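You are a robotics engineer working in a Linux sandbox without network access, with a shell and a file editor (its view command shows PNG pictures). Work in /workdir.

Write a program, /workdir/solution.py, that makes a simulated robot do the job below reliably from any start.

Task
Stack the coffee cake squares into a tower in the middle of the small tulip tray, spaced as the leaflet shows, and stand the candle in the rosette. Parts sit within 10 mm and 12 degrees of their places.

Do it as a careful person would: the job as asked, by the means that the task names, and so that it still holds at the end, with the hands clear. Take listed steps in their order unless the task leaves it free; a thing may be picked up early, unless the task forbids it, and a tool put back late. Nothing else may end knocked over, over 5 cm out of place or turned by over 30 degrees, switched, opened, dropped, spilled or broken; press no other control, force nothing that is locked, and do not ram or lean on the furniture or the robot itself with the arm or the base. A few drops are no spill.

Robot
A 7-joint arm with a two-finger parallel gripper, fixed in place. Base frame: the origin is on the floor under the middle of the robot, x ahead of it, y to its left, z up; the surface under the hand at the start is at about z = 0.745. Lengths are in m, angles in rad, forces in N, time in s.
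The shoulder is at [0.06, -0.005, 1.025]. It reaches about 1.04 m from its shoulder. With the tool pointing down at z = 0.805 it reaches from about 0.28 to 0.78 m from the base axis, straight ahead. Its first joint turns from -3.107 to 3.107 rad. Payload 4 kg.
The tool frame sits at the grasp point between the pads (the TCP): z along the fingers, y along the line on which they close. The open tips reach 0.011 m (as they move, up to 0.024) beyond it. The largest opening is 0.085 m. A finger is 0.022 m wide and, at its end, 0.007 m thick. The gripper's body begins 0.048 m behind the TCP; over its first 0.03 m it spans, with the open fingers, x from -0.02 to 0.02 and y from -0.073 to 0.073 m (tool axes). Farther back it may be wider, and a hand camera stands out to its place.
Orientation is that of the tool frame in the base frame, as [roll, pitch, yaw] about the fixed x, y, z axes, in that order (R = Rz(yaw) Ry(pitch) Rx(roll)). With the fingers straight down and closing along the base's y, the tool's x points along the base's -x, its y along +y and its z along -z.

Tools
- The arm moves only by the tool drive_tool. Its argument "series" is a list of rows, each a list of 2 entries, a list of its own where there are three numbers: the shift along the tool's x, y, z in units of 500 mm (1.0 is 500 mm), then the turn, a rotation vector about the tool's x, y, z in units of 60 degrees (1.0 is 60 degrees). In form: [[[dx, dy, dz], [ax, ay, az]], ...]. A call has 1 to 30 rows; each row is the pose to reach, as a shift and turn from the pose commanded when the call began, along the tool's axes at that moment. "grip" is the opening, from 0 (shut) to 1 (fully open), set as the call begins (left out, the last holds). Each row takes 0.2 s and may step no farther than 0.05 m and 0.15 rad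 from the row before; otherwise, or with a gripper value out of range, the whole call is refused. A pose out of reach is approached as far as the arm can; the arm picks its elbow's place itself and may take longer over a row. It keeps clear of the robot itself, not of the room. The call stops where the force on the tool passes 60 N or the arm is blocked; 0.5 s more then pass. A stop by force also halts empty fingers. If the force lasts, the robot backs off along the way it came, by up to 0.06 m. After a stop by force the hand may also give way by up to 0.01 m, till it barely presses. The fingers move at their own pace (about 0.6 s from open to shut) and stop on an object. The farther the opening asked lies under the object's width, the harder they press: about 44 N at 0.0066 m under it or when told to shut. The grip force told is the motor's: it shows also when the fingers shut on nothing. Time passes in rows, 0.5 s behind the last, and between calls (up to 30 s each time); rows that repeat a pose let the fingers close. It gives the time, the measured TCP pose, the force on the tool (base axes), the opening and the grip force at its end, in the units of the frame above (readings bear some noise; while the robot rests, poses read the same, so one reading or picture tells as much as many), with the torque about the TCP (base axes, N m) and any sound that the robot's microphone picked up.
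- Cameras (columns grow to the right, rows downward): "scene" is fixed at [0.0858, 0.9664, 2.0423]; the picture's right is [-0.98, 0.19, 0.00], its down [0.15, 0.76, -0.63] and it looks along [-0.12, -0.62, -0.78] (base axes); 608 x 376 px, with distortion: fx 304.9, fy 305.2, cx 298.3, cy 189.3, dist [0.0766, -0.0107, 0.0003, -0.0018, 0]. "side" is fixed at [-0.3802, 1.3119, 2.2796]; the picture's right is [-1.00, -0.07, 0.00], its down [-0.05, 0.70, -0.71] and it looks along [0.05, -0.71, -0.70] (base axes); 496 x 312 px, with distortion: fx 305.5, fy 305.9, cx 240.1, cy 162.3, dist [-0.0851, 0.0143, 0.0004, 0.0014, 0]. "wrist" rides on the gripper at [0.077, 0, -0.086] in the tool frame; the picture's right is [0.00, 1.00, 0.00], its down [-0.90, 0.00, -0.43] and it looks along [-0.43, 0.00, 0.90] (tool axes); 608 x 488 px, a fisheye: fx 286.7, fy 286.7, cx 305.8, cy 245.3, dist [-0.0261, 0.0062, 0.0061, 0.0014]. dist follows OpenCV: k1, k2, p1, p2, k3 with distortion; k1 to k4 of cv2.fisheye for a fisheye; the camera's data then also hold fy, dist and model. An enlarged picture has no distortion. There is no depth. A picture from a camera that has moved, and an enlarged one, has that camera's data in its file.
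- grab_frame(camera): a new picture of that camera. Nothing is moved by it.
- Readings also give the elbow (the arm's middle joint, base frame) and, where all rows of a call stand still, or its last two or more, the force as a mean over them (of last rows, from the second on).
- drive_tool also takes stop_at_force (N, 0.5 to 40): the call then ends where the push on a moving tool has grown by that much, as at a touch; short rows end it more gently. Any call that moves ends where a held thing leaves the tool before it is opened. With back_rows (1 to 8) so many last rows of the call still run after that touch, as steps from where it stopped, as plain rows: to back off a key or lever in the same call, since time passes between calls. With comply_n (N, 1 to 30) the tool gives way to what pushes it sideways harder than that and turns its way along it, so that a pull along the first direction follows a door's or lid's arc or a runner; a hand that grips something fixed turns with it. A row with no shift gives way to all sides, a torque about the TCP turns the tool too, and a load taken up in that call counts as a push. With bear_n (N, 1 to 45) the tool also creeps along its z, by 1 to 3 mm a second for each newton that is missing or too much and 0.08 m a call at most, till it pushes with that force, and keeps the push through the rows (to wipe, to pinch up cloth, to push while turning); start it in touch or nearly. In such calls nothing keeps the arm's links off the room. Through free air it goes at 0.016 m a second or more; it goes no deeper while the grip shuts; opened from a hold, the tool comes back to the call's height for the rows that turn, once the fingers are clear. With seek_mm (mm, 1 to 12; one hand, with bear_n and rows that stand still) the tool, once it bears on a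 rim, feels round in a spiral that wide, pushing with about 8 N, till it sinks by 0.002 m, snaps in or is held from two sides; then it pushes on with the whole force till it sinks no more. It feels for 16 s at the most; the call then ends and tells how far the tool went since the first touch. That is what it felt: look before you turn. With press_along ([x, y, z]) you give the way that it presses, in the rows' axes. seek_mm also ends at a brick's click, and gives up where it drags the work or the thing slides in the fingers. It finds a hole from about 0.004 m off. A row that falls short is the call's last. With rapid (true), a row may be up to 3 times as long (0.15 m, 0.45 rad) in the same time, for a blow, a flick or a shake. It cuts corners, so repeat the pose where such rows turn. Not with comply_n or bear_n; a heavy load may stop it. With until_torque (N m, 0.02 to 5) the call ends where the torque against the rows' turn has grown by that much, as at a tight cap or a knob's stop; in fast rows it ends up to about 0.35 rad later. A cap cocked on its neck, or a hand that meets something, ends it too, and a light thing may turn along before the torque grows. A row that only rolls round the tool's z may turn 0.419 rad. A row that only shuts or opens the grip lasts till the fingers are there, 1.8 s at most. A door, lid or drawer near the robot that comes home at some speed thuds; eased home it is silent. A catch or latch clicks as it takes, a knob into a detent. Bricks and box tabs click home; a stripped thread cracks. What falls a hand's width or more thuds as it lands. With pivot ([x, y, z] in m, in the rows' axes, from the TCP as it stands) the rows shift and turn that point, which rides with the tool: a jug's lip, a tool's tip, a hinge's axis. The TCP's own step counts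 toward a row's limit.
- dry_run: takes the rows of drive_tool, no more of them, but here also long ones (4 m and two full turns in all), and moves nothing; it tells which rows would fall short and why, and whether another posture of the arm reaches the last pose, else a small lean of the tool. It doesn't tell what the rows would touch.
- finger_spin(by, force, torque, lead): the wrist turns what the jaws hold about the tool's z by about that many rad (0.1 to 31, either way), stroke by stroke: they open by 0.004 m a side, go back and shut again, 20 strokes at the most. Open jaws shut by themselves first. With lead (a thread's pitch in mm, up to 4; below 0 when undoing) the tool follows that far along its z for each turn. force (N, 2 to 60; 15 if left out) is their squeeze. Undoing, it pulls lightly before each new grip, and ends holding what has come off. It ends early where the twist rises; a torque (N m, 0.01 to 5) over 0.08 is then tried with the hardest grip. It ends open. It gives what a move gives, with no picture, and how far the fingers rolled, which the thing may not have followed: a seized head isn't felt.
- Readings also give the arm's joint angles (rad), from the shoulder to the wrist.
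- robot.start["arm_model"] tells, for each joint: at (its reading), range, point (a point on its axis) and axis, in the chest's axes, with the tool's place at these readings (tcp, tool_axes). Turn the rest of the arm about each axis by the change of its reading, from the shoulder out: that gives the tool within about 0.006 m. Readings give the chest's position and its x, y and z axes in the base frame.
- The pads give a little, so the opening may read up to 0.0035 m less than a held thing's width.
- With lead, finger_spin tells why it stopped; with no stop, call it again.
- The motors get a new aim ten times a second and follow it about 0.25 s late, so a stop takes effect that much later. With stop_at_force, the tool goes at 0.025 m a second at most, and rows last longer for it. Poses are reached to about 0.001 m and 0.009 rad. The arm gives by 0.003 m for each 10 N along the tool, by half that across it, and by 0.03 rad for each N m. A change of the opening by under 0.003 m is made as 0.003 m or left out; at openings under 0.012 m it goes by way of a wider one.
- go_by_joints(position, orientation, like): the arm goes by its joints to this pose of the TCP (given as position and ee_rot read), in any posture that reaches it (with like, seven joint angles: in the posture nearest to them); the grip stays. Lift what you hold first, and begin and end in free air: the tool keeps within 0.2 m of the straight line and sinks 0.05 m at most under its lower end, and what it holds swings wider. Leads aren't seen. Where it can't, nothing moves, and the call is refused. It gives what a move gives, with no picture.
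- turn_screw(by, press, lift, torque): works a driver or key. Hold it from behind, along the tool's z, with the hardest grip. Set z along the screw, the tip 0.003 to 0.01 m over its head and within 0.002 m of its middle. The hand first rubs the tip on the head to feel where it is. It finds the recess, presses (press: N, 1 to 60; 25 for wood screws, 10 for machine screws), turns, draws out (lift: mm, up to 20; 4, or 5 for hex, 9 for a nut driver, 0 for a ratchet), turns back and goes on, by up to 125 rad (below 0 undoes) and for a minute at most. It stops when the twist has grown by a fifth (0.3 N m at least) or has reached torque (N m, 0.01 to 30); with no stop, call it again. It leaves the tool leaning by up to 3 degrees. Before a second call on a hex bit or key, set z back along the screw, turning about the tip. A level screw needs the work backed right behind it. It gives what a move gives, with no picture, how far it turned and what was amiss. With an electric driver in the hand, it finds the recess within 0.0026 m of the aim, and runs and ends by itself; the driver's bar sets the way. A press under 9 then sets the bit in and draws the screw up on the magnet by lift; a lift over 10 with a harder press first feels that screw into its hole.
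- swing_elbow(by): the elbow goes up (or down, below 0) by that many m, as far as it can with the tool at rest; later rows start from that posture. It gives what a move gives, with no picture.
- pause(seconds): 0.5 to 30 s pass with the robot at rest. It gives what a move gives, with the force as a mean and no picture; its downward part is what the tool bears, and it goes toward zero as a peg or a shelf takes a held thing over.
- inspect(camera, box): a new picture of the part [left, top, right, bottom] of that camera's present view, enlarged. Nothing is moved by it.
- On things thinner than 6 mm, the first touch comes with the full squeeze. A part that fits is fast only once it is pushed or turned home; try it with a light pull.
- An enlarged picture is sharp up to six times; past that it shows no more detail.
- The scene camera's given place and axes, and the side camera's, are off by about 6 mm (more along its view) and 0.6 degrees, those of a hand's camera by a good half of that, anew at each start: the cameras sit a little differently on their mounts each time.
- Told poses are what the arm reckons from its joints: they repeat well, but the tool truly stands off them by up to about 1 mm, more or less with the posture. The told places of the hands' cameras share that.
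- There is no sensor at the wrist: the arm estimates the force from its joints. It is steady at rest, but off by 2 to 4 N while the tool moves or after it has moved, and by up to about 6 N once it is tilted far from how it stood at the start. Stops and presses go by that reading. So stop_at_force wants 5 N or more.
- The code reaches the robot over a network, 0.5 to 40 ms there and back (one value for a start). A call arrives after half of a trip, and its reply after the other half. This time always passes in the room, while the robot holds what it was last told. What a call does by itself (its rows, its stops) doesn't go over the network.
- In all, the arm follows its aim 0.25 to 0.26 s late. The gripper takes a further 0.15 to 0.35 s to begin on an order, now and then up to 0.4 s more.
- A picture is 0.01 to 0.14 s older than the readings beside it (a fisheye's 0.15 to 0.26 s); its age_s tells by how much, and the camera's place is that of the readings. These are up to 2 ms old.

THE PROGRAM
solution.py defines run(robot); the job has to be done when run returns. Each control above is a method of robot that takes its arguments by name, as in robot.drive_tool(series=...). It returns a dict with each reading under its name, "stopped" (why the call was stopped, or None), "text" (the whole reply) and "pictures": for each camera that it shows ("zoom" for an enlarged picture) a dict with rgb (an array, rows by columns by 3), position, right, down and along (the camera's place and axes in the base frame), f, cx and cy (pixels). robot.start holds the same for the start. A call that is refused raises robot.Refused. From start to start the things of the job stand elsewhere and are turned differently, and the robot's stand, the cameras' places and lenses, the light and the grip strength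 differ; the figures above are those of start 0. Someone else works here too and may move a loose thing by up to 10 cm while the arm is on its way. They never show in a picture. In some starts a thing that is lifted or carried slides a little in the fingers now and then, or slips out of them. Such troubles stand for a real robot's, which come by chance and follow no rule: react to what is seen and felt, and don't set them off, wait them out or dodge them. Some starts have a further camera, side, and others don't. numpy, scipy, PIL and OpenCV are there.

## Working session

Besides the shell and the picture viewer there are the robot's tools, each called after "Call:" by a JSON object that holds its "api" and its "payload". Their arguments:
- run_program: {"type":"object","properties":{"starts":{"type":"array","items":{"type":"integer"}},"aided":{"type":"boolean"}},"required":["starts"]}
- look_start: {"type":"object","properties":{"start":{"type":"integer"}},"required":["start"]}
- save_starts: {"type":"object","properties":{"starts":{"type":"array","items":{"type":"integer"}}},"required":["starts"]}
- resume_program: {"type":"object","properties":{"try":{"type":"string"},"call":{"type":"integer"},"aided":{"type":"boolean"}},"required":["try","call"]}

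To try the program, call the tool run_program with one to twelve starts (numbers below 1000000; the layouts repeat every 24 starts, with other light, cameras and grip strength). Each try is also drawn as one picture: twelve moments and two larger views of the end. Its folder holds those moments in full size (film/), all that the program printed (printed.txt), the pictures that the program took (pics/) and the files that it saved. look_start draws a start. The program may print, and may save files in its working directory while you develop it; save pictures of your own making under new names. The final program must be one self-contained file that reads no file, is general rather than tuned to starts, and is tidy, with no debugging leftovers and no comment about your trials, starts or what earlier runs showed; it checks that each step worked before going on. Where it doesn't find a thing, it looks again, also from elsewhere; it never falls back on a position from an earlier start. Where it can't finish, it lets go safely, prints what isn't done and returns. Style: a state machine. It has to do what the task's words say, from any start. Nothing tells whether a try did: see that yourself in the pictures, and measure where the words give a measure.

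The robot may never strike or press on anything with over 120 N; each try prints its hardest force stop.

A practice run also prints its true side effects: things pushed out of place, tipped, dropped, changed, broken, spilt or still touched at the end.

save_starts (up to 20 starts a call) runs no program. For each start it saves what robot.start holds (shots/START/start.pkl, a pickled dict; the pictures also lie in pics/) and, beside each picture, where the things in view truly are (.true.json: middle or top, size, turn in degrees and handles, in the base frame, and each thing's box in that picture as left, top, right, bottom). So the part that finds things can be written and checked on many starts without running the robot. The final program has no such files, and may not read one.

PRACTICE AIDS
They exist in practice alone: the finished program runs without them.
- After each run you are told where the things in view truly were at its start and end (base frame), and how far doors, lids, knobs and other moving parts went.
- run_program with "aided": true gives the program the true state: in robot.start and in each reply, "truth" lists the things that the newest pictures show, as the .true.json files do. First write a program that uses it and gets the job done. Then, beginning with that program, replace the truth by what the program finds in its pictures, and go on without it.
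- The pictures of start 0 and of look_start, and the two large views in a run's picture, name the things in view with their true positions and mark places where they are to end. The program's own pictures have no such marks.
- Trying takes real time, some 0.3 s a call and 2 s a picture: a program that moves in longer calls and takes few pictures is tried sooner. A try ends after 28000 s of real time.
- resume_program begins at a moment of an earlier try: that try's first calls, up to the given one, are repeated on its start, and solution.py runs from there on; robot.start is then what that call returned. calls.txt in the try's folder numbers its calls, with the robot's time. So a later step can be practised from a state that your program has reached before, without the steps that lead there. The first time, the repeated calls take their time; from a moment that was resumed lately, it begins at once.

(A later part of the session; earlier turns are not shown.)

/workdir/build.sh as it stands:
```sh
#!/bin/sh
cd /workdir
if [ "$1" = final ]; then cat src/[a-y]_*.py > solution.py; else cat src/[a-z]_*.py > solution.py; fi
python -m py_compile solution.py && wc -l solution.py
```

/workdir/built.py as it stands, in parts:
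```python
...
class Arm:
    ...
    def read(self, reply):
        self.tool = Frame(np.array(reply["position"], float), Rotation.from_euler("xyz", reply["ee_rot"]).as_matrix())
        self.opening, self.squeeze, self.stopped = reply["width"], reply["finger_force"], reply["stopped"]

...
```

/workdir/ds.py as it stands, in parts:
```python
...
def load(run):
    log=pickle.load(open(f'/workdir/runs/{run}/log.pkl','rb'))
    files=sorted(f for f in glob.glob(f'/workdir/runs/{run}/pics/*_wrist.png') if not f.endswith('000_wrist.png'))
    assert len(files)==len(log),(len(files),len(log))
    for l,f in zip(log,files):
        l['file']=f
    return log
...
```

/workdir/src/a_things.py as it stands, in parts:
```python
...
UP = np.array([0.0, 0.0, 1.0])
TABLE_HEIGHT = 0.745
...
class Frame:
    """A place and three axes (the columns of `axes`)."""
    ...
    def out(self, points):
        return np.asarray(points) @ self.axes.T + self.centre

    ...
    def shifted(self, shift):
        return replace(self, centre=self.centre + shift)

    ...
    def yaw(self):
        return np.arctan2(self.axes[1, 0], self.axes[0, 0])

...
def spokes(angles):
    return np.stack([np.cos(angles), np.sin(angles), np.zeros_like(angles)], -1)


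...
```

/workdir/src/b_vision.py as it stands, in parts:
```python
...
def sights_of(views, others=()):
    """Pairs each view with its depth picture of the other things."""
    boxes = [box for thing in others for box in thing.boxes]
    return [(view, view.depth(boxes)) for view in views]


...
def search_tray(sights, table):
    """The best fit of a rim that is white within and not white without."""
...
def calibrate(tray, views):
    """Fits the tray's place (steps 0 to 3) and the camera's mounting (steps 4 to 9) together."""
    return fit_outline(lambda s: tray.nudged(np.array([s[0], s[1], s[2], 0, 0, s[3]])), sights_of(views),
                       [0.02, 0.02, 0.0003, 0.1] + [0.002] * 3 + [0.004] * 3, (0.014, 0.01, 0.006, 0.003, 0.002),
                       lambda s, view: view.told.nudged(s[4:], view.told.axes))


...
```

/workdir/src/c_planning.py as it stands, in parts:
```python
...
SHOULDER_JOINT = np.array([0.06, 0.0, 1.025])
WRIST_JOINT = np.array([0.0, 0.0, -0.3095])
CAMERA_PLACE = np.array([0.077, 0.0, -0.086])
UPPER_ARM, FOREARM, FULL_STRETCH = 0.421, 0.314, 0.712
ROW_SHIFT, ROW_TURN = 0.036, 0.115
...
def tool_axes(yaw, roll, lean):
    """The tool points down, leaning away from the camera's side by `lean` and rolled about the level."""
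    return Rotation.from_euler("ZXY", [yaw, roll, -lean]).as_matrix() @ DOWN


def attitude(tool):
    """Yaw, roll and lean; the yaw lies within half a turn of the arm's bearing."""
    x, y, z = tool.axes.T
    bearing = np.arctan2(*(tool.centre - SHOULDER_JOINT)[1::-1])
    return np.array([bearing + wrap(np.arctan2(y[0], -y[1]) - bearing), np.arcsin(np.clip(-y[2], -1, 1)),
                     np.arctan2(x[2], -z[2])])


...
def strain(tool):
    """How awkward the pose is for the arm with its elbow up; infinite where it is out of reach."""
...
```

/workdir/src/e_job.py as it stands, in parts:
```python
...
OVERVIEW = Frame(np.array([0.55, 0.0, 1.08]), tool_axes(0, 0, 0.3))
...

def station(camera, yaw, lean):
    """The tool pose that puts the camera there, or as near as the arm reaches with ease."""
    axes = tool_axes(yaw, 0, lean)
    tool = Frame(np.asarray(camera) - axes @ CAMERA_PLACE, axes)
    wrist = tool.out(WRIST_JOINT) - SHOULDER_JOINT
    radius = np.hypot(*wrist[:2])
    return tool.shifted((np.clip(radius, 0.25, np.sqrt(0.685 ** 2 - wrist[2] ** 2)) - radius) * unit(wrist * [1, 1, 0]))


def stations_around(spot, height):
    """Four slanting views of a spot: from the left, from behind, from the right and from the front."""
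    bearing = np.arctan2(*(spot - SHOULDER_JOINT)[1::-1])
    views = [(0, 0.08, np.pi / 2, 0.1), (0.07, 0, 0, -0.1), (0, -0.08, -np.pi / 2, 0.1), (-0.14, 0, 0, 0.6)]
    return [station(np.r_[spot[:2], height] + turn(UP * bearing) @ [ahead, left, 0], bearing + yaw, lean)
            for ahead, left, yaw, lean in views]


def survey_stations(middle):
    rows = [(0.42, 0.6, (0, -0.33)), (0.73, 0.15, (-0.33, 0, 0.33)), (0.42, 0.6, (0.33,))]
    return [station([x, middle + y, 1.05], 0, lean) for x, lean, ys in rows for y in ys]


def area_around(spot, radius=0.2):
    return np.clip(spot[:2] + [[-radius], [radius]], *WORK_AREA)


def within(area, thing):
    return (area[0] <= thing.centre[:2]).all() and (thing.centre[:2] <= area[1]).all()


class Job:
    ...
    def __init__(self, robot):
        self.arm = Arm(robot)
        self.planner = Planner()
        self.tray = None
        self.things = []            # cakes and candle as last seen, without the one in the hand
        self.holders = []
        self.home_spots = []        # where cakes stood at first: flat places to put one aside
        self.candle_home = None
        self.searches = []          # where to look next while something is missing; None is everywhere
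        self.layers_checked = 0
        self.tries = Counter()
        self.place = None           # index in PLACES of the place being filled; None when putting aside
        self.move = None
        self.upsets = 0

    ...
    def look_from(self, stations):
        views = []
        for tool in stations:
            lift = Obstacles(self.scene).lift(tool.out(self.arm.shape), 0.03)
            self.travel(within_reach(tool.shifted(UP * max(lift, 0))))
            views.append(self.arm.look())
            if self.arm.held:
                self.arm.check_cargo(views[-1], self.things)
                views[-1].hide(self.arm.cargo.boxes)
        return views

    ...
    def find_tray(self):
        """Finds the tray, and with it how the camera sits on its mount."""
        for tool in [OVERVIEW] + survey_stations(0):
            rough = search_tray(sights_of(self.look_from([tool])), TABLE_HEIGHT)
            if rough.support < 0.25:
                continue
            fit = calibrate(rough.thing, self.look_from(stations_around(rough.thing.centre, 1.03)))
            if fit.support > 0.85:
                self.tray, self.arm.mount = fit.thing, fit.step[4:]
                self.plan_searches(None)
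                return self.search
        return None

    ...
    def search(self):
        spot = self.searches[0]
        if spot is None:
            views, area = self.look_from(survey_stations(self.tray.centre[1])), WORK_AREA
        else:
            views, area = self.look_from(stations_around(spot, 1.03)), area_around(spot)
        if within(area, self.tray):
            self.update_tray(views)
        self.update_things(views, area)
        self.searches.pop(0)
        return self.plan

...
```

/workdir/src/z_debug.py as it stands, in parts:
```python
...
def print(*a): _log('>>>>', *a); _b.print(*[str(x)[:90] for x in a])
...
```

```bash
cd /workdir && python - <<'EOF'
p='/workdir/src/e_job.py'; s=open(p).read()
old=s[s.index('def station(camera'):s.index('def area_around')]
s=s.replace(old,'''def stations_around(spot):
    """Tool poses from which the camera looks slantwise at the spot, from four sides."""
    way = (spot - SHOULDER_JOINT)[:2]
    bearing, stations = np.arctan2(way[1], way[0]), []
    for twist, height in ((2.3, 0.93), (0.8, 0.97), (-0.8, 0.93), (-2.3, 0.97)):
        radius = np.clip(np.linalg.norm(way), 0.33, 0.61)
        centre = SHOULDER_JOINT * [1, 1, 0] + radius * spokes(bearing) + 0.03 * spokes(bearing + twist) + UP * height
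        stations.append(Frame(centre, tool_axes(bearing + twist, 0, 0.05)))
    return stations


''')
s=s.replace('''        self.searches = []          # where to look next while something is missing; None is everywhere''','''        self.searches = []          # where to look next while something is missing''')
s=s.replace('''        views = []
        for tool in stations:''','''        """A picture from each station, beginning with the end of the list that is nearer in yaw."""
        views = []
        first, last = (abs(attitude(tool)[0] - attitude(self.arm.tool)[0]) for tool in (stations[0], stations[-1]))
        for tool in stations if first < last else stations[::-1]:''')
old=s[s.index('        for tool in [OVERVIEW] + survey_stations(0):'):s.index('        if within(area, self.tray):')]
s=s.replace(old,'''        for aside in (0, 0, 0.25, -0.25, 0):
            rough = search_tray(sights_of(self.look_from([OVERVIEW.shifted(np.array([0, aside, 0]))])), TABLE_HEIGHT)
            if rough.support < 0.2:
                continue
            fit = calibrate(rough.thing, self.look_from(stations_around(rough.thing.centre)))
            if fit.support > 0.85:
                self.tray, self.arm.mount = fit.thing, fit.step[4:]
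                self.searches = self.parts_of_table() * 2
                return self.search
        return None

    def parts_of_table(self):
        """Spots that cover the work area: on both sides of the tray, the tray, then farther out."""
        parts = [(0.62, -0.27), (0.62, 0.27), (0.62, 0), (0.42, 0), (0.42, -0.27), (0.42, 0.27), (0.62, 0.45), (0.62, -0.45)]
        return [np.array([x, self.tray.centre[1] + y, TABLE_HEIGHT]) for x, y in parts]

    def plan_searches(self, spot):
        self.searches = [spot] + sorted(self.parts_of_table(), key=lambda part: np.linalg.norm(part - spot))

    def search(self):
        spot = self.searches[0]
        views, area = self.look_from(stations_around(spot)), area_around(spot)
''')
open(p,'w').write(s)
p='/workdir/src/c_planning.py'; s=open(p).read()
s=s.replace("CAMERA_PLACE = np.array([0.077, 0.0, -0.086])\n","")
open(p,'w').write(s)
EOF
./build.sh; python -c "
from mod import *
for s in stations_around(np.array([.58,0,0]))+stations_around(np.array([.74,.45,0]))+stations_around(np.array([.35,.1,0]))+[OVERVIEW]: print(s.centre,attitude(s),round(strain(s),2))"
```

```text
1547 solution.py
[0.56 0.02 0.93] [ 2.3  -0.    0.05] 0.07
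[0.6  0.02 0.97] [0.8  0.   0.05] 0.02
[ 0.6  -0.02  0.93] [-0.8  -0.    0.05] 0.02
[ 0.56 -0.02  0.97] [-2.3  -0.    0.05] 0.07
[0.54 0.34 0.93] [ 2.88 -0.    0.05] 0.07
[0.57 0.37 0.97] [ 1.38 -0.    0.05] 0.02
[0.6  0.33 0.93] [-0.22 -0.    0.05] 0.02
[0.56 0.31 0.97] [-1.72  0.    0.05] 0.07
[0.35 0.12 0.93] [2.63 0.   0.05] 0.07
[0.38 0.13 0.97] [ 1.13 -0.    0.05] 0.02
[0.4  0.09 0.93] [-0.47 -0.    0.05] 0.02
[0.36 0.08 0.97] [-1.97 -0.    0.05] 0.07
[0.55 0.   1.08] [ 0.  -0.   0.3] 0.03
```

Call:
{"api": "run_program", "payload": {"starts": [0], "aided": true}}

```text
start 0: the program ran to its end; ended at 1011 s after 719 calls; force stops 0; side effects: none; picture: runs/018_start0/film.png
truly, at the start (base frame, m): small tulip tray middle [0.587, -0.058, 0.761], turned -89.0 degrees; chocolate-topped cake square middle [0.655, -0.284, 0.773], turned -88.0 degrees; white-iced cake square middle [0.495, -0.366, 0.773], turned -94.0 degrees; white-iced cake square middle [0.655, 0.164, 0.773], turned -91.0 degrees; white-iced cake square middle [0.495, -0.284, 0.773], turned -83.0 degrees; chocolate-topped cake square middle [0.575, -0.366, 0.773], turned -84.0 degrees; chocolate-topped cake square middle [0.735, -0.284, 0.773], turned -85.0 degrees; white-iced cake square middle [0.495, 0.164, 0.773], turned -92.0 degrees; chocolate-topped cake square middle [0.575, 0.246, 0.773], turned -90.0 degrees; chocolate-topped cake square middle [0.655, -0.366, 0.773], turned -88.0 degrees; coffee-iced cake square middle [0.575, 0.164, 0.773], turned -96.0 degrees; coffee-iced cake square middle [0.495, 0.246, 0.773], turned -89.0 degrees; coffee-iced cake square middle [0.735, 0.246, 0.773], turned -93.0 degrees; coffee-iced cake square middle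 [0.575, -0.284, 0.773], turned -85.0 degrees; rosette cake square middle [0.655, 0.246, 0.78], turned -96.0 degrees; birthday candle middle [0.735, -0.366, 0.798], turned -90.0 degrees
truly, at the end (base frame, m): small tulip tray middle [0.587, -0.058, 0.761], turned -89.0 degrees; chocolate-topped cake square middle [0.648, 0.008, 0.767], turned 90.0 degrees; white-iced cake square middle [0.65, -0.056, 0.767], turned -89.0 degrees; white-iced cake square middle [0.586, -0.124, 0.767], turned -89.0 degrees; white-iced cake square middle [0.522, -0.059, 0.767], turned -89.0 degrees; chocolate-topped cake square middle [0.651, -0.121, 0.767], turned -179.0 degrees; chocolate-topped cake square middle [0.522, 0.005, 0.767], turned 90.0 degrees; white-iced cake square middle [0.584, 0.008, 0.767], turned -89.0 degrees; chocolate-topped cake square middle [0.585, -0.059, 0.767], turned -89.0 degrees; chocolate-topped cake square middle [0.523, -0.124, 0.767], turned 1.0 degrees; coffee-iced cake square middle [0.618, -0.09, 0.803], turned -89.0 degrees; coffee-iced cake square middle [0.554, -0.09, 0.803], turned -89.0 degrees; coffee-iced cake square middle [0.553, -0.025, 0.803], turned -179.0 degrees; coffee-iced cake square middle [0.619, -0.024, 0.803], turned -178.0 degrees; rosette cake square middle [0.585, -0.057, 0.846], turned 180.0 degrees; birthday candle middle [0.582, -0.058, 0.896], turned 125.0 degrees
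grip: the grip on the chocolate square is not sound
grip: the grip on the chocolate square is not sound
grip: the grip on the chocolate square is not sound
grip: the grip on the chocolate square is not sound
grip: the grip on the chocolate square is not sound
grip: the grip on the chocolate square is not sound
grip: the grip on the chocolate square is not sound
lower: the tray has moved
lower: the tray has moved
lower: the tray has moved
grip: the grip on the rosette square is not sound
Done: the tower stands and the candle is in the rosette.
```

```bash
cd /workdir && head -n 150 runs/018_start0/out.txt | cut -c1-190; tail -n 1 runs/018_start0/out.txt
```

```text
[0 0s] start
[1 8s] find_tray
   tray tray [587 -58 745] y1 t0 err [0.1 0.4 0.5] y-0 (true tilt 0) mount [ 1.4 -4.3 -1.1 -4.   0.9 -0.6]
[13 28s] search [ 620.  -327.6  745. ]
      choco [ 737 -283  772] y5 t0 err [ 1.5  0.6 -1.3] y-0 (true tilt 0)
      choco [ 656 -366  772] y2 t0 err [ 0.8  0.  -1.2] y0 (true tilt 0)
      choco [ 575 -366  772] y6 t0 err [ 0.3  0.3 -1.1] y0 (true tilt 0)
      choco [ 656 -283  772] y2 t0 err [ 0.7  0.6 -1.3] y-0 (true tilt 0)
      white [ 495 -366  772] y-3 t0 err [-0.4  0.  -1. ] y1 (true tilt 0)
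      white [ 495 -283  772] y6 t0 err [-0.3  0.7 -1. ] y-1 (true tilt 0)
      coffe [ 575 -283  772] y5 t0 err [ 0.   0.7 -0.9] y0 (true tilt 0)
      candl [ 737 -366  810] y-4 t2 err [1.8 0.1 0.5] y-4 (true tilt 0)
   missing {'chocolate': 1, 'white': 2, 'coffee': 3, 'rosette': 1}
[24 46s] search [620.  212.4 745. ]
      coffe [737 246 771] y-3 t0 err [ 1.5  0.5 -1.6] y-0 (true tilt 0)
      choco [575 247 771] y-0 t0 err [-0.3  0.8 -1.9] y-0 (true tilt 0)
      roset [656 247 770] y-6 t0 err [ 0.8  0.8 -2.9] y0 (true tilt 0)
      white [656 164 771] y-1 t0 err [ 0.6 -0.5 -2.1] y0 (true tilt 0)
      white [494 164 772] y-1 t0 err [-0.8 -0.1 -1.3] y1 (true tilt 0)
      coffe [494 247 771] y1 t0 err [-0.8  0.7 -1.6] y-0 (true tilt 0)
      coffe [574 164 771] y-6 t0 err [-0.6 -0.5 -1.9] y0 (true tilt 0)
   missing {}
MOVE 0 0 ('choco [575 247 771] y-0 t0 err [-0.3  0.8 -1.9] y-0 (true tilt 0)', 'grasp', [-0.0, -0.0, 0.0], 0.062, 'drop', [0.01, -0.0, 0.0], np.float64(0.02))
[34 69s] approach
     seen choco [576 247 773] y-0 t0 err [0.8 0.8 0. ] y-0 (true tilt 0) c0.93 s1.00 n48
     seen choco [576 246 773] y-0 t0 err [1.2 0.2 0.2] y-0 (true tilt 0) c0.81 s1.00 n48
     seen choco [576 246 774] y-0 t0 err [0.9 0.4 0.8] y-0 (true tilt 0) c0.81 s1.00 n48
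[41 79s] grip
     fingers True 0.0449 1.9
[46 85s] carry
[47 88s] lower
     held choco [587 -58 827] y1 t0 err [ 0.7 -0.1  0.6] y-0 (true tilt 0) in hand [-0.8  0.1 20. ] c0.88 s0.99 n36 0.0449 1.6
     tray c0.00 s1.00 n95 [ 0.1 -0.1  4.6]
     held choco [588 -57 776] y1 t0 err [1.7 0.3 0.5] y0 (true tilt 0) in hand [-0.3 -0.3 19.8] c0.91 s0.97 n37 0.0449 1.6
     tray c0.00 s1.00 n61 [ 0.6 -0.   1.8]
     !! call 51 drive_tool stopped in row 3: the held thing left the tool; the commande [] 0.0449 1.6 [-1.1, 1.5, 1.8]
     fingers True 0.0449 1.8
[54 95s] release
     fingers True 0.0529 0.1
[59 101s] check
     tray c0.00 s0.99 n106 [ 0.1 -0.   1. ]
     seen choco [587 -58 767] y0 t0 err [1.6 0.1 0.2] y-1 (true tilt 0) c0.81 s1.00 n48 misfit 0.06
MOVE 1 1 ('choco [ 656 -283  772] y2 t0 err [ 0.7  0.6 -1.3] y-0 (true tilt 0)', 'grasp', [0.03, -0.0, 0.0], 0.062, 'drop', [0.01, -0.0, -0.0], np.float64(0.02))
[60 101s] approach
     seen choco [ 657 -284  773] y2 t0 err [1.5 0.4 0.1] y0 (true tilt 0) c0.88 s0.98 n48
     seen choco [ 656 -284  773] y2 t0 err [1.4 0.3 0.2] y0 (true tilt 0) c0.84 s0.96 n48
     seen choco [ 656 -284  774] y2 t0 err [1.5 0.4 0.7] y0 (true tilt 0) c0.89 s0.98 n48
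[68 109s] grip
     fingers True 0.0437 3.2
     last evidence c0.89 s0.98 n48
>>>> grip: the grip on the chocolate square is not sound
[73 115s] search [ 656.5 -283.6  773.7]
      candl [ 737 -367  810] y-4 t2 err [ 1.9 -0.9 -0. ] y-4 (true tilt 0)
      coffe [ 575 -284  772] y4 t0 err [-0.3  0.  -1.3] y-1 (true tilt 0)
      white [ 494 -366  772] y-4 t0 err [-0.7 -0.5 -0.8] y0 (true tilt 0)
      white [ 494 -284  772] y7 t0 err [-1.   0.1 -1.3] y-0 (true tilt 0)
      choco [ 575 -367  771] y5 t0 err [ 0.  -0.6 -1.7] y-1 (true tilt 0)
      choco [ 656 -367  771] y2 t0 err [ 0.5 -1.  -1.7] y0 (true tilt 0)
      choco [ 736 -284  772] y5 t0 err [ 1.3  0.1 -1.3] y0 (true tilt 0)
      choco [ 672 -309  772] y-1 t0 err [ 0.1  0.2 -1.4] y0 (true tilt 0)
   missing {}
MOVE 1 1 ('choco [ 575 -367  771] y5 t0 err [ 0.  -0.6 -1.7] y-1 (true tilt 0)', 'grasp', [0.08, 0.0, 0.0], 0.062, 'drop', [0.01, 0.0, 0.0], np.float64(0.03))
[83 133s] approach
     seen choco [ 576 -365  773] y6 t0 err [ 0.9  0.5 -0.4] y-0 (true tilt 0) c0.92 s0.98 n48
     seen choco [ 577 -365  774] y5 t0 err [1.5 0.6 0.7] y-1 (true tilt 0) c0.92 s0.98 n48
     seen choco [ 576 -365  773] y6 t0 err [1.1 0.6 0.4] y-0 (true tilt 0) c0.88 s0.98 n48
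[91 146s] grip
     fingers True 0.0437 2.9
     last evidence c0.88 s0.98 n48
>>>> grip: the grip on the chocolate square is not sound
[96 151s] search [ 576.1 -365.4  773.4]
      candl [ 738 -366  810] y-4 t2 err [ 3.3 -0.4 -0.3] y-4 (true tilt 0)
      choco [ 576 -365  771] y6 t0 err [ 0.5  0.5 -1.7] y1 (true tilt 0)
      white [ 495 -366  771] y-4 t0 err [-0.3  0.2 -1.9] y-0 (true tilt 0)
      choco [ 737 -283  771] y5 t0 err [ 2.2  0.8 -2. ] y-0 (true tilt 0)
      coffe [ 576 -283  771] y7 t0 err [ 0.7  0.8 -1.8] y2 (true tilt 0)
      white [ 495 -283  771] y8 t0 err [-0.2  0.8 -1.9] y1 (true tilt 0)
      choco [ 674 -308  771] y-1 t0 err [ 1.6  1.  -2.3] y-0 (true tilt 0)
      choco [ 657 -366  771] y2 t0 err [ 1.7 -0.3 -2. ] y0 (true tilt 0)
   missing {}
MOVE 1 1 ('choco [ 576 -365  771] y6 t0 err [ 0.5  0.5 -1.7] y1 (true tilt 0)', 'grasp', [-1.46, 0.0, 0.0], 0.062, 'drop', [0.01, -0.0, -0.0], np.float64(0.03))
[107 170s] approach
     seen choco [ 575 -366  773] y5 t0 err [ 0.4 -0.1  0. ] y0 (true tilt 0) c0.91 s1.00 n48
     seen choco [ 575 -366  775] y6 t0 err [ 0.5 -0.   1.6] y1 (true tilt 0) c0.93 s0.99 n48
     seen choco [ 576 -366  774] y5 t0 err [ 0.6 -0.4  1.3] y0 (true tilt 0) c0.92 s0.94 n48
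[114 179s] grip
     fingers True 0.0432 2.8
     last evidence c0.92 s0.94 n48
>>>> grip: the grip on the chocolate square is not sound
[119 185s] search [ 575.6 -366.4  774.3]
      candl [ 737 -366  811] y-4 t2 err [ 2.  -0.1  1. ] y-4 (true tilt 0)
      choco [ 575 -365  772] y7 t0 err [ 0.4  0.6 -0.7] y1 (true tilt 0)
      coffe [ 576 -283  772] y5 t0 err [ 0.7  0.9 -1.1] y0 (true tilt 0)
      white [ 495 -366  772] y-4 t0 err [-0.2  0.1 -1. ] y0 (true tilt 0)
      white [ 495 -283  772] y7 t0 err [-0.   0.9 -1.3] y-0 (true tilt 0)
      choco [ 656 -366  772] y2 t0 err [ 0.8 -0.1 -0.7] y0 (true tilt 0)
      choco [ 737 -283  772] y5 t0 err [ 1.5  0.6 -0.8] y-0 (true tilt 0)
      choco [ 673 -308  772] y-1 t0 err [ 0.6  0.7 -0.6] y0 (true tilt 0)
   missing {}
MOVE 1 1 ('choco [ 575 -365  772] y7 t0 err [ 0.4  0.6 -0.7] y1 (true tilt 0)', 'grasp', [1.69, -0.0, 0.0], 0.062, 'drop', [0.01, -0.0, 0.0], np.float64(0.08))
[127 200s] approach
     seen choco [ 575 -365  773] y6 t0 err [0.4 1.4 0.1] y-0 (true tilt 0) c0.86 s1.00 n48
     seen choco [ 575 -364  772] y6 t0 err [ 0.3  1.7 -0.7] y-0 (true tilt 0) c0.87 s1.00 n48
     seen choco [ 575 -365  773] y6 t0 err [0.  1.4 0.1] y0 (true tilt 0) c0.82 s1.00 n48
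[134 207s] grip
     fingers True 0.0449 1.9
[140 214s] carry
[142 219s] lower
     held choco [ 652 -121  827] y1 t0 err [1.1 0.2 0.4] y-0 (true tilt 0) in hand [-0.3 -0.2 19.4] c0.88 s1.00 n38 0.0449 1.8
     tray c0.00 s1.00 n95 [-0.6  0.4 -0.2]
     held choco [ 652 -121  775] y1 t0 err [1.2 0.5 0.4] y-0 (true tilt 0) in hand [ 0.1 -0.1 19.2] c0.77 s0.99 n38 0.0449 2.2
     tray c0.00 s1.00 n49 [-0.4  0.   0.2]
[146 223s] release
     fingers True 0.0524 0.0
[152 230s] check
     tray c0.00 s1.00 n96 [-0.3  0.2 -0.7]
     seen choco [ 652 -121  768] y1 t0 err [1.4 0.4 0.6] y-0 (true tilt 0) c0.81 s1.00 n48 misfit 0.07
MOVE 2 2 ('choco [ 737 -283  772] y5 t0 err [ 1.5  0.6 -0.8] y-0 (true tilt 0)', 'grasp', [-3.06, -0.0, -0.2], 0.062, 'drop', [0.01, 0.0, -0.2], np.float64(0.36))
[153 230s] approach
     seen choco [ 734 -284  772] y5 t0 err [-0.8  0.1 -0.5] y-0 (true tilt 0) c0.42 s1.00 n41
     seen choco [ 734 -284  774] y5 t0 err [-0.7  0.1  0.7] y0 (true tilt 0) c0.51 s0.99 n40
     seen choco [ 734 -283  774] y5 t0 err [-1.1  0.7  0.8] y-0 (true tilt 0) c0.46 s0.97 n38
[161 242s] grip
     fingers True 0.0437 2.6
     last evidence c0.46 s0.97 n38
>>>> grip: the grip on the chocolate square is not sound
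[166 248s] search [ 733.9 -283.3  773.8]
      candl [ 736 -367  811] y-4 t2 err [ 1.3 -1.   1.2] y-4 (true tilt 0)
      choco [ 736 -281  772] y4 t0 err [ 1.4  0.1 -0.8] y-1 (true tilt 0)
      choco [ 672 -309  772] y-1 t0 err [ 0.2  0.  -0.9] y-0 (true tilt 0)
      choco [ 655 -367  772] y2 t0 err [ 0.4 -0.8 -1.1] y0 (true tilt 0)
      coffe [ 575 -284  772] y5 t0 err [-0.1 -0.2 -0.9] y0 (true tilt 0)
      choco [ 652 -120  766] y1 t0 err [ 0.7  1.  -0.8] y-0 (true tilt 0)
   missing {}
MOVE 2 2 ('choco [ 736 -281  772] y4 t0 err [ 1.4  0.1 -0.8] y-1 (true tilt 0)', 'grasp', [0.08, -0.0, 0.2], 0.062, 'drop', [-1.56, -0.0, 0.2], np.float64(0.35))
[175 263s] approach
     seen choco [ 736 -280  773] y5 t0 err [1.  0.7 0. ] y0 (true tilt 0) c0.82 s0.93 n48
     seen choco [ 736 -280  774] y5 t0 err [1.2 1.1 1.1] y0 (true tilt 0) c0.91 s0.96 n48
     seen choco [ 736 -280  774] y5 t0 err [0.9 1.  0.9] y-0 (true tilt 0) c0.79 s0.94 n48
[183 274s] grip
     fingers True 0.0432 3.4
     last evidence c0.79 s0.94 n48
>>>> grip: the grip on the chocolate square is not sound
[188 279s] search [ 735.9 -280.   773.9]
      candl [ 736 -367  811] y-4 t1 err [ 1.5 -1.   1.2] y-4 (true tilt 0)
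      choco [ 737 -281  772] y5 t0 err [ 1.7 -0.  -0.9] y0 (true tilt 0)
      choco [ 672 -309  772] y-1 t0 err [ 0.3  0.1 -0.8] y-0 (true tilt 0)
      coffe [ 575 -284  772] y5 t0 err [-0.1 -0.4 -0.8] y0 (true tilt 0)
      choco [ 656 -367  772] y2 t0 err [ 0.6 -0.8 -0.8] y0 (true tilt 0)
      choco [ 652 -120  766] y1 t0 err [ 0.6  1.  -0.8] y-0 (true tilt 0)
calls 719 time 1011.0 real 1185
```

```bash
cd /workdir && cat > rep.py <<'EOF'
import pickle,sys,numpy as np
def replies(run):
    f=open(f'/workdir/runs/{run}/replies.pkl','rb'); R=[]
    while True:
        try: R.append(pickle.load(f))
        except EOFError: return R
if __name__=='__main__':
    R=replies(sys.argv[1])
    for n in range(int(sys.argv[2]),int(sys.argv[3])+1):
        name,kw,r=R[n]
        print(n,name,{k:(len(v) if k=='series' else v) for k,v in kw.items()},r.get('time'),r.get('position'),r.get('ee_rot'),r.get('width'),r.get('finger_force'),r.get('wrist_force'),(r['stopped'] or '')[:50])
        if len(sys.argv)>4 and name=='drive_tool':
            for row in kw['series']: print('      ',np.round(np.array(row[0])*500,1),np.round(np.array(row[1])*1.047,2))
        if name=='grab_frame' and len(sys.argv)>4: print([(t['name'][:4],t['centre'],t['yaw'],t['tilt']) for t in r.get('truth',[]) if np.linalg.norm(np.array(t['centre'][:2])-R[n-1][2].get('position',[0,0])[:2])<0.1])
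EOF
python rep.py 018_start0 66 76 v | cut -c1-250; grep -n "moved" runs/010_start0/printed.txt | grep -v placed | head; sed -n '150,$p' runs/018_start0/out.txt | grep -A12 -B8 "tray has moved" | cut -c1-170 | head -90
```

```text
66 grab_frame {'camera': 'wrist'} None None None None None None 
[('choc', [0.655, -0.284, 0.773], -88.0, 0), ('choc', [0.735, -0.284, 0.773], -85.0, 0), ('choc', [0.655, -0.366, 0.773], -88.0, 0), ('coff', [0.575, -0.284, 0.773], -85.0, 0)]
67 drive_tool {'series': 2, 'stop_at_force': 7.0} 109.3 [0.6563, -0.283, 0.7935] [3.136, -0.009, 0.04] 0.0628 0.0 [-1.7, 1.1, 0.0] 
       [ 0.3  0.3 25.6] [-0.    0.01 -0.  ]
       [ 0.3  0.3 25.6] [-0.    0.01 -0.  ]
68 grab_frame {'camera': 'wrist'} None None None None None None 
[('choc', [0.655, -0.284, 0.773], -88.0, 0), ('choc', [0.735, -0.284, 0.773], -85.0, 0), ('choc', [0.655, -0.366, 0.773], -88.0, 0), ('coff', [0.575, -0.284, 0.773], -85.0, 0)]
69 drive_tool {'series': 1, 'grip': 0.52} 110.7 [0.6564, -0.2831, 0.794] [3.136, -0.009, 0.04] 0.0437 3.0 [-1.5, 1.3, 1.0] 
       [0. 0. 0.] [0. 0. 0.]
70 pause {'seconds': 0.5} 111.7 [0.6564, -0.2831, 0.794] [3.136, -0.009, 0.04] 0.0437 3.0 [-1.3, 1.3, 1.1] 
71 pause {'seconds': 0.5} 112.7 [0.6564, -0.2831, 0.794] [3.136, -0.009, 0.04] 0.0437 2.9 [-1.3, 1.2, 1.1] 
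72 pause {'seconds': 0.5} 113.7 [0.6564, -0.2831, 0.794] [3.136, -0.009, 0.04] 0.0437 3.2 [-1.3, 1.2, 1.1] 
73 drive_tool {'series': 1, 'grip': 0.7294117647058823} 114.8 [0.656, -0.2832, 0.7926] [3.136, -0.009, 0.04] 0.0623 0.0 [-1.5, 0.8, -0.8] 
       [0. 0. 0.] [0. 0. 0.]
74 drive_tool {'series': 20} 119.3 [0.6028, -0.2335, 0.9314] [3.138, -0.056, 1.853] 0.0623 0.0 [-0.2, 2.3, -0.1] 
       [  0.3   0.2 -33.5] [-0. -0. -0.]
       [ -2.7  -2.9 -33.5] [ 0.    0.   -0.11]
       [ -5.8  -5.9 -33.6] [ 0.    0.01 -0.21]
       [ -8.7  -9.  -40.5] [ 0.01  0.01 -0.32]
       [-11.7 -12.  -48.7] [ 0.01  0.01 -0.43]
       [-14.6 -15.  -56.8] [ 0.01  0.01 -0.53]
       [-17.6 -18.  -64.9] [ 0.01  0.02 -0.64]
       [-20.6 -21.1 -73. ] [ 0.02  0.02 -0.75]
       [-23.5 -24.1 -81.2] [ 0.02  0.02 -0.85]
       [-26.5 -27.1 -89.3] [ 0.02  0.02 -0.96]
       [-29.4 -30.1 -97.4] [ 0.03  0.03 -1.07]
       [ -32.4  -33.2 -105.6] [ 0.03  0.03 -1.17]
       [ -35.3  -36.2 -113.7] [ 0.03  0.03 -1.28]
       [ -38.3  -39.2 -121.8] [ 0.04  0.03 -1.39]
       [ -41.3  -42.2 -129.9] [ 0.04  0.03 -1.49]
       [ -44.2  -45.2 -138.1] [ 0.05  0.03 -1.6 ]
       [ -47.2  -48.3 -138.1] [ 0.05  0.03 -1.71]
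       [ -50.3  -51.4 -138.1] [ 0.06  0.03 -1.82]
       [ -50.3  -51.4 -138.1] [ 0.06  0.03 -1.82]
       [ -50.3  -51.4 -138.1] [ 0.06  0.03 -1.82]
75 drive_tool {'series': 2} 120.2 [0.6028, -0.2334, 0.9292] [-3.142, -0.047, 1.86] 0.0623 0.0 [0.1, 1.5, -0.3] 
       [ 0.3 -0.2  1.4] [ 0.   -0.01 -0.  ]
       [ 0.3 -0.2  1.4] [ 0.   -0.01 -0.  ]
76 grab_frame {'camera': 'wrist'} None None None None None None 
[('coff', [0.575, -0.284, 0.773], -85.0, 0)]
114:     moved end ('birth', [0.587, -0.056, 0.896], -90.0, 6)
[302 432s] grip
     fingers True 0.0449 3.2
[307 438s] carry
[309 442s] lower
     held choco [523   6 827] y1 t1 err [ 0.6  0.8 -0.4] y-0 (true tilt 1) in hand [-0.2 -0.2 20.2] c0.87 s1.00 n36 0.0444 1.5
     tray c0.00 s1.00 n51 [ 0.5 -1.  -0.8]
     held choco [522   5 775] y1 t1 err [0.  0.6 0.1] y-0 (true tilt 1) in hand [-0.3  0.1 20.4] c0.83 s1.00 n36 0.0444 1.6
     last evidence c0.00 s1.00 n37
>>>> lower: the tray has moved
[312 445s] search [587.1 -57.6 745. ]
     held choco [564 -78 950] y42 t13 err [0.3 0.7 0.4] y-0 (true tilt 15) in hand [ 0.1  0.1 20. ] c0.80 s0.97 n36 0.0444 1.6
     held choco [606 -83 911] y38 t12 err [0.4 0.2 0.6] y0 (true tilt 14) in hand [-0.1  0.1 20. ] c0.70 s0.97 n36 0.0444 2.1
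     held choco [611 -38 949] y40 t13 err [-0.1  0.4  0.2] y1 (true tilt 15) in hand [ 0.  -0.2 20.4] c0.66 s0.97 n37 0.0444 1.9
     held choco [569 -32 910] y36 t13 err [ 0.1 -0.1 -0.3] y-0 (true tilt 14) in hand [-0.2  0.  20.2] c0.69 s0.97 n36 0.0444 1.7
   tray tray [587 -58 745] y1 t0 err [-0.   0.5  0.5] y-0 (true tilt 0)
      choco [649   8 766] y1 t0 err [ 1.1  0.9 -1. ] y1 (true tilt 0)
      choco [585 -58 764] y0 t0 err [ 0.5 -0.1 -2.9] y-1 (true tilt 0)
      choco [ 652 -121  765] y1 t0 err [ 0.8 -0.3 -1.6] y-0 (true tilt 0)
      choco [ 523 -124  766] y1 t0 err [ 0.1 -0.1 -1.1] y0 (true tilt 0)
   missing {}
[322 462s] carry
[324 471s] lower
     held choco [522   5 827] y1 t0 err [-0.2  0.3 -0.1] y-0 (true tilt 2) in hand [-0.2  0.5 20.5] c0.87 s1.00 n36 0.0444 2.0
     tray c0.00 s1.00 n62 [ 0.6 -0.5 -1.2]
     held choco [523   6 775] y1 t0 err [0.2 0.3 0.3] y-0 (true tilt 1) in hand [ 0.   0.2 20.5] c0.77 s0.97 n37 0.0444 1.5
     last evidence c0.00 s1.00 n37
>>>> lower: the tray has moved
[328 475s] search [587.  -57.5 745. ]
     held choco [564 -78 950] y42 t12 err [-0.4 -0.1 -0.1] y0 (true tilt 15) in hand [-0.  -0.2 20.1] c0.88 s1.00 n36 0.0444 2.4
     held choco [606 -82 910] y38 t13 err [ 0.5 -0.2  0.1] y0 (true tilt 15) in hand [-0.1  0.2 20. ] c0.67 s0.92 n36 0.0444 2.1
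     held choco [611 -38 950] y39 t13 err [ 0.   0.4 -0.2] y0 (true tilt 15) in hand [-0.3 -0.  20.5] c0.59 s1.00 n36 0.0444 1.7
     held choco [568 -32 910] y36 t13 err [ 0.3 -0.2 -0.4] y-0 (true tilt 15) in hand [ 0.3 -0.  20.4] c0.72 s1.00 n37 0.0444 2.5
   tray tray [587 -58 745] y1 t0 err [-0.1  0.4  0.5] y-0 (true tilt 0)
      choco [649   8 766] y0 t0 err [ 1.   1.  -1.1] y0 (true tilt 0)
      choco [ 523 -124  765] y1 t0 err [ 0.1 -0.1 -1.5] y0 (true tilt 0)
      choco [ 652 -121  766] y1 t0 err [ 0.7 -0.2 -0.9] y-0 (true tilt 0)
      choco [585 -58 764] y0 t0 err [ 0.5 -0.1 -2.8] y-1 (true tilt 0)
   missing {}
[338 492s] carry
--
[410 575s] grip
     fingers True 0.0449 1.6
[415 581s] carry
[417 586s] lower
     held white [653 -56 827] y1 t0 err [ 0.6 -0.1  0.1] y1 (true tilt 1) in hand [-0.5 -0.1 20.2] c0.88 s0.98 n45 0.0449 1.6
     tray c0.00 s1.00 n43 [-0.7 -2.2  1.9]
     held white [653 -57 776] y1 t0 err [ 0.1 -0.2  0.6] y1 (true tilt 1) in hand [-0.3  0.1 20. ] c0.85 s0.96 n46 0.0449 1.9
     last evidence c0.00 s0.90 n29
>>>> lower: the tray has moved
[421 590s] search [586.9 -57.6 745. ]
     held white [564 -78 950] y43 t2 err [-0.9 -0.7  0.6] y1 (true tilt 4) in hand [-0.2  0.3 20.3] c0.85 s0.97 n46 0.0449 1.7
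     held white [605 -82 910] y38 t2 err [ 0.9 -0.8  0.8] y0 (true tilt 4) in hand [-0.4  0.2 20. ] c0.95 s0.95 n46 0.0449 1.8
     held white [610 -39 950] y40 t2 err [0.8 1.2 0.2] y1 (true tilt 4) in hand [-0.3  0.  20.4] c0.88 s0.96 n46 0.0449 1.8
     held white [569 -32 910] y36 t2 err [-0.8  1.   1.1] y-0 (true tilt 4) in hand [ 0.  -0.1 20.3] c0.95 s0.98 n45 0.0449 1.8
   tray tray [587 -58 745] y1 t0 err [-0.1  0.4  0.5] y-0 (true tilt 0)
      white [ 587 -124  766] y1 t0 err [ 0.6 -0.4 -1.4] y0 (true tilt 0)
      white [584   9 766] y1 t0 err [ 0.2  1.3 -1.3] y-0 (true tilt 0)
      choco [521   6 765] y0 t0 err [-1.   0.5 -2. ] y0 (true tilt 0)
      choco [ 652 -121  766] y1 t0 err [ 0.6 -0.4 -1.3] y-0 (true tilt 0)
      choco [649   8 766] y0 t0 err [ 1.   1.2 -0.9] y0 (true tilt 0)
      choco [ 523 -124  766] y1 t0 err [ 0.1 -0.1 -1.3] y0 (true tilt 0)
```

```bash
cd /workdir && tail -n 75 runs/018_start0/out.txt | cut -c1-170; grep -c . runs/018_start0/out.txt; grep "!!" runs/018_start0/out.txt | cut -c1-170; grep -A1 "s\] grip" runs/018_start0/out.txt | grep fingers | tr -s ' ' | tr '\n' ';'
```

```text
     seen candl [ 735 -365  811] y-4 t1 err [-0.4  1.2  0.6] y-4 (true tilt 0) c0.91 s0.89 n54
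[656 909s] grip
     fingers True 0.0099 27.3
[662 916s] carry
[664 921s] lower
     held candl [587 -58 977] y0 t1 err [1.6 0.8 1. ] y-4 (true tilt 0) in hand [-0.  -0.1 11.7] c0.70 s0.94 n33 0.0099 26.5
     tray c0.00 s1.00 n112 [ 0.8  0.5 -1.1]
     seen roset [586 -57 838] y1 t0 err [ 1.4  1.1 -0.6] y0 (true tilt 0) c0.91 s0.99 n64
     held candl [587 -57 929] y-0 t1 err [2.1 1.3 0.9] y-4 (true tilt 0) in hand [ 0.4 -0.1 11.5] c0.75 s0.92 n33 0.0099 27.5
     tray c0.00 s0.99 n86 [0.6 1.3 1. ]
     seen roset [587 -56 839] y1 t0 err [ 1.8  1.7 -0.3] y-0 (true tilt 0) c0.82 s0.96 n64
[669 927s] release
     fingers True 0.0237 0.0
[675 933s] check
     tray c0.00 s0.97 n110 [ 1.3  1.  -0.6]
     seen candl [586 -54 910] y0 t2 err [0.  0.6 1.9] y-4 (true tilt 6) c0.81 s0.77 n48 misfit 0.27
[676 933s] search [586.9 -57.7 745. ]
   tray tray [587 -58 745] y1 t0 err [-0.3  0.4  0.5] y-0 (true tilt 0)
      candl [587 -53 909] y0 t6 err [0.5 0.4 1.4] y-4 (true tilt 6)
      roset [585 -58 837] y0 t0 err [-0.2  0.2 -2.2] y-1 (true tilt 0)
      coffe [618 -90 802] y2 t0 err [ 0.4 -0.8 -1.4] y1 (true tilt 0)
      coffe [552 -24 801] y1 t0 err [-0.7  1.  -1.5] y0 (true tilt 0)
      coffe [554 -90 802] y1 t0 err [-0.4 -0.4 -1.3] y-0 (true tilt 0)
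      coffe [619 -23 802] y2 t0 err [ 0.4  1.2 -1.4] y0 (true tilt 0)
      white [651 -56 765] y0 t0 err [ 0.8  0.1 -1.7] y-1 (true tilt 0)
      white [584   9 766] y1 t0 err [ 0.1  1.4 -1.2] y-0 (true tilt 0)
      white [522 -59 764] y0 t0 err [-0.5 -0.4 -2.5] y-1 (true tilt 0)
      choco [649   9 765] y0 t0 err [ 0.9  0.7 -1.7] y0 (true tilt 0)
      choco [ 652 -121  765] y1 t0 err [ 0.8 -0.5 -1.9] y-0 (true tilt 0)
      white [ 587 -125  765] y1 t0 err [ 0.5 -0.6 -1.8] y0 (true tilt 0)
      choco [ 523 -124  765] y1 t0 err [-0.2 -0.5 -1.8] y-0 (true tilt 0)
      choco [585 -58 765] y0 t0 err [ 0.3  0.8 -2.2] y-1 (true tilt 0)
      choco [521   6 765] y1 t0 err [-1.5  1.  -2.1] y1 (true tilt 0)
   missing {}
MOVE 14 14 ('candl [587 -53 909] y0 t6 err [0.5 0.4 1.4] y-4 (true tilt 6)', 'grasp', [1.05, -0.0, -0.3], 0.034, 'drop', [-0.0, 0.02, -0.2], np.float64(0.12))
[684 950s] approach
     seen candl [587 -52 909] y-1 t6 err [0.9 1.5 1.2] y-5 (true tilt 6) c0.91 s0.88 n48 misfit 0.65
     seen candl [587 -53 909] y-2 t6 err [0.9 1.3 0.9] y-6 (true tilt 6) c0.91 s0.90 n48 misfit 0.62
     seen candl [587 -52 909] y-0 t6 err [1.1 1.8 1.4] y-4 (true tilt 6) c0.91 s0.90 n48 misfit 0.68
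[692 965s] grip
     fingers True 0.0099 25.7
[698 972s] carry
[699 975s] lower
     held candl [584 -60 978] y30 t1 err [1.5 0.3 1.9] y-6 (true tilt 2) in hand [ 0.  -0.3 10.6] c0.65 s0.75 n31 0.0099 25.4
     tray c0.00 s1.00 n136 [0.8 0.1 1.3]
     seen roset [586 -57 838] y-0 t0 err [ 1.7  0.3 -1.2] y-0 (true tilt 0) c0.92 s0.98 n56
     held candl [586 -57 927] y30 t2 err [2.1 0.5 0.3] y-5 (true tilt 1) in hand [ 0.4 -0.4 11.4] c0.77 s0.73 n30 0.0099 26.3
     tray c0.00 s1.00 n120 [ 0.5 -0.4 -0.1]
     seen roset [586 -57 839] y-0 t0 err [2.2 0.1 0.2] y-0 (true tilt 0) c0.88 s0.94 n53
[703 980s] release
     fingers True 0.0237 0.0
[708 986s] check
     tray c0.00 s0.98 n136 [ 0.7 -0.  -0.2]
     seen candl [585 -58 910] y30 t1 err [2.7 0.5 2.1] y-5 (true tilt 6) c0.91 s0.88 n48 misfit 0.25
[709 986s] search [586.7 -57.6 745. ]
   tray tray [587 -57 745] y1 t0 err [-0.1  0.6  0.5] y-0 (true tilt 0)
      candl [581 -57 909] y30 t6 err [0.2 0.9 1.1] y-5 (true tilt 6)
      roset [586 -57 837] y-1 t0 err [ 0.6  0.2 -1.8] y-1 (true tilt 0)
      coffe [554 -90 802] y1 t0 err [-0.2 -0.2 -1.1] y0 (true tilt 0)
      coffe [618 -89 802] y1 t0 err [ 0.5  0.6 -0.8] y0 (true tilt 0)
      coffe [620 -23 802] y2 t0 err [ 0.6  1.3 -1.1] y0 (true tilt 0)
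      coffe [553 -24 802] y1 t0 err [-0.5  1.2 -0.8] y0 (true tilt 0)
      white [584  10 766] y1 t0 err [ 0.2  1.5 -0.7] y-0 (true tilt 0)
      white [651 -56 766] y0 t0 err [ 0.9  0.3 -1.4] y-1 (true tilt 0)
      choco [649   9 766] y1 t0 err [ 1.   0.8 -1.4] y1 (true tilt 0)
      white [ 587 -124  765] y2 t0 err [ 0.7 -0.2 -1.6] y1 (true tilt 0)
      choco [ 523 -124  766] y1 t0 err [ 0.1  0.  -1.3] y0 (true tilt 0)
      choco [ 652 -121  765] y1 t0 err [ 0.9 -0.2 -1.5] y-0 (true tilt 0)
      choco [521   6 765] y1 t0 err [-1.1  1.1 -1.8] y1 (true tilt 0)
      choco [586 -58 765] y0 t0 err [ 0.5  1.  -2.2] y-1 (true tilt 0)
      white [522 -59 765] y1 t0 err [-0.3 -0.2 -2.3] y-0 (true tilt 0)
   missing {}
[718 1004s] wind_up
>>>> Done: the tower stands and the candle is in the rosette.
calls 719 time 1011.0 real 1185
594
     !! call 51 drive_tool stopped in row 3: the held thing left the tool; the commande [] 0.0449 1.6 [-1.1, 1.5, 1.8]
 fingers True 0.0449 1.9; fingers True 0.0437 3.2; fingers True 0.0437 2.9; fingers True 0.0432 2.8; fingers True 0.0449 1.9; fingers True 0.0437 2.6; fingers True 0.0432 3.4; fingers True 0.0449 1.8; fingers True 0.0432 3.4; fingers True 0.0449 2.3; fingers True 0.0432 2.8; fingers True 0.0449 3.2; fingers True 0.0449 1.2; fingers True 0.0439 2.9; fingers True 0.0449 1.6; fingers True 0.0439 2.1; fingers True 0.0439 3.3; fingers True 0.0439 2.7; fingers True 0.0439 1.9; fingers True 0.0449 2.0; fingers True 0.0432 3.3; fingers True 0.0449 1.8; fingers True 0.0099 27.3; fingers True 0.0099 25.7;
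```

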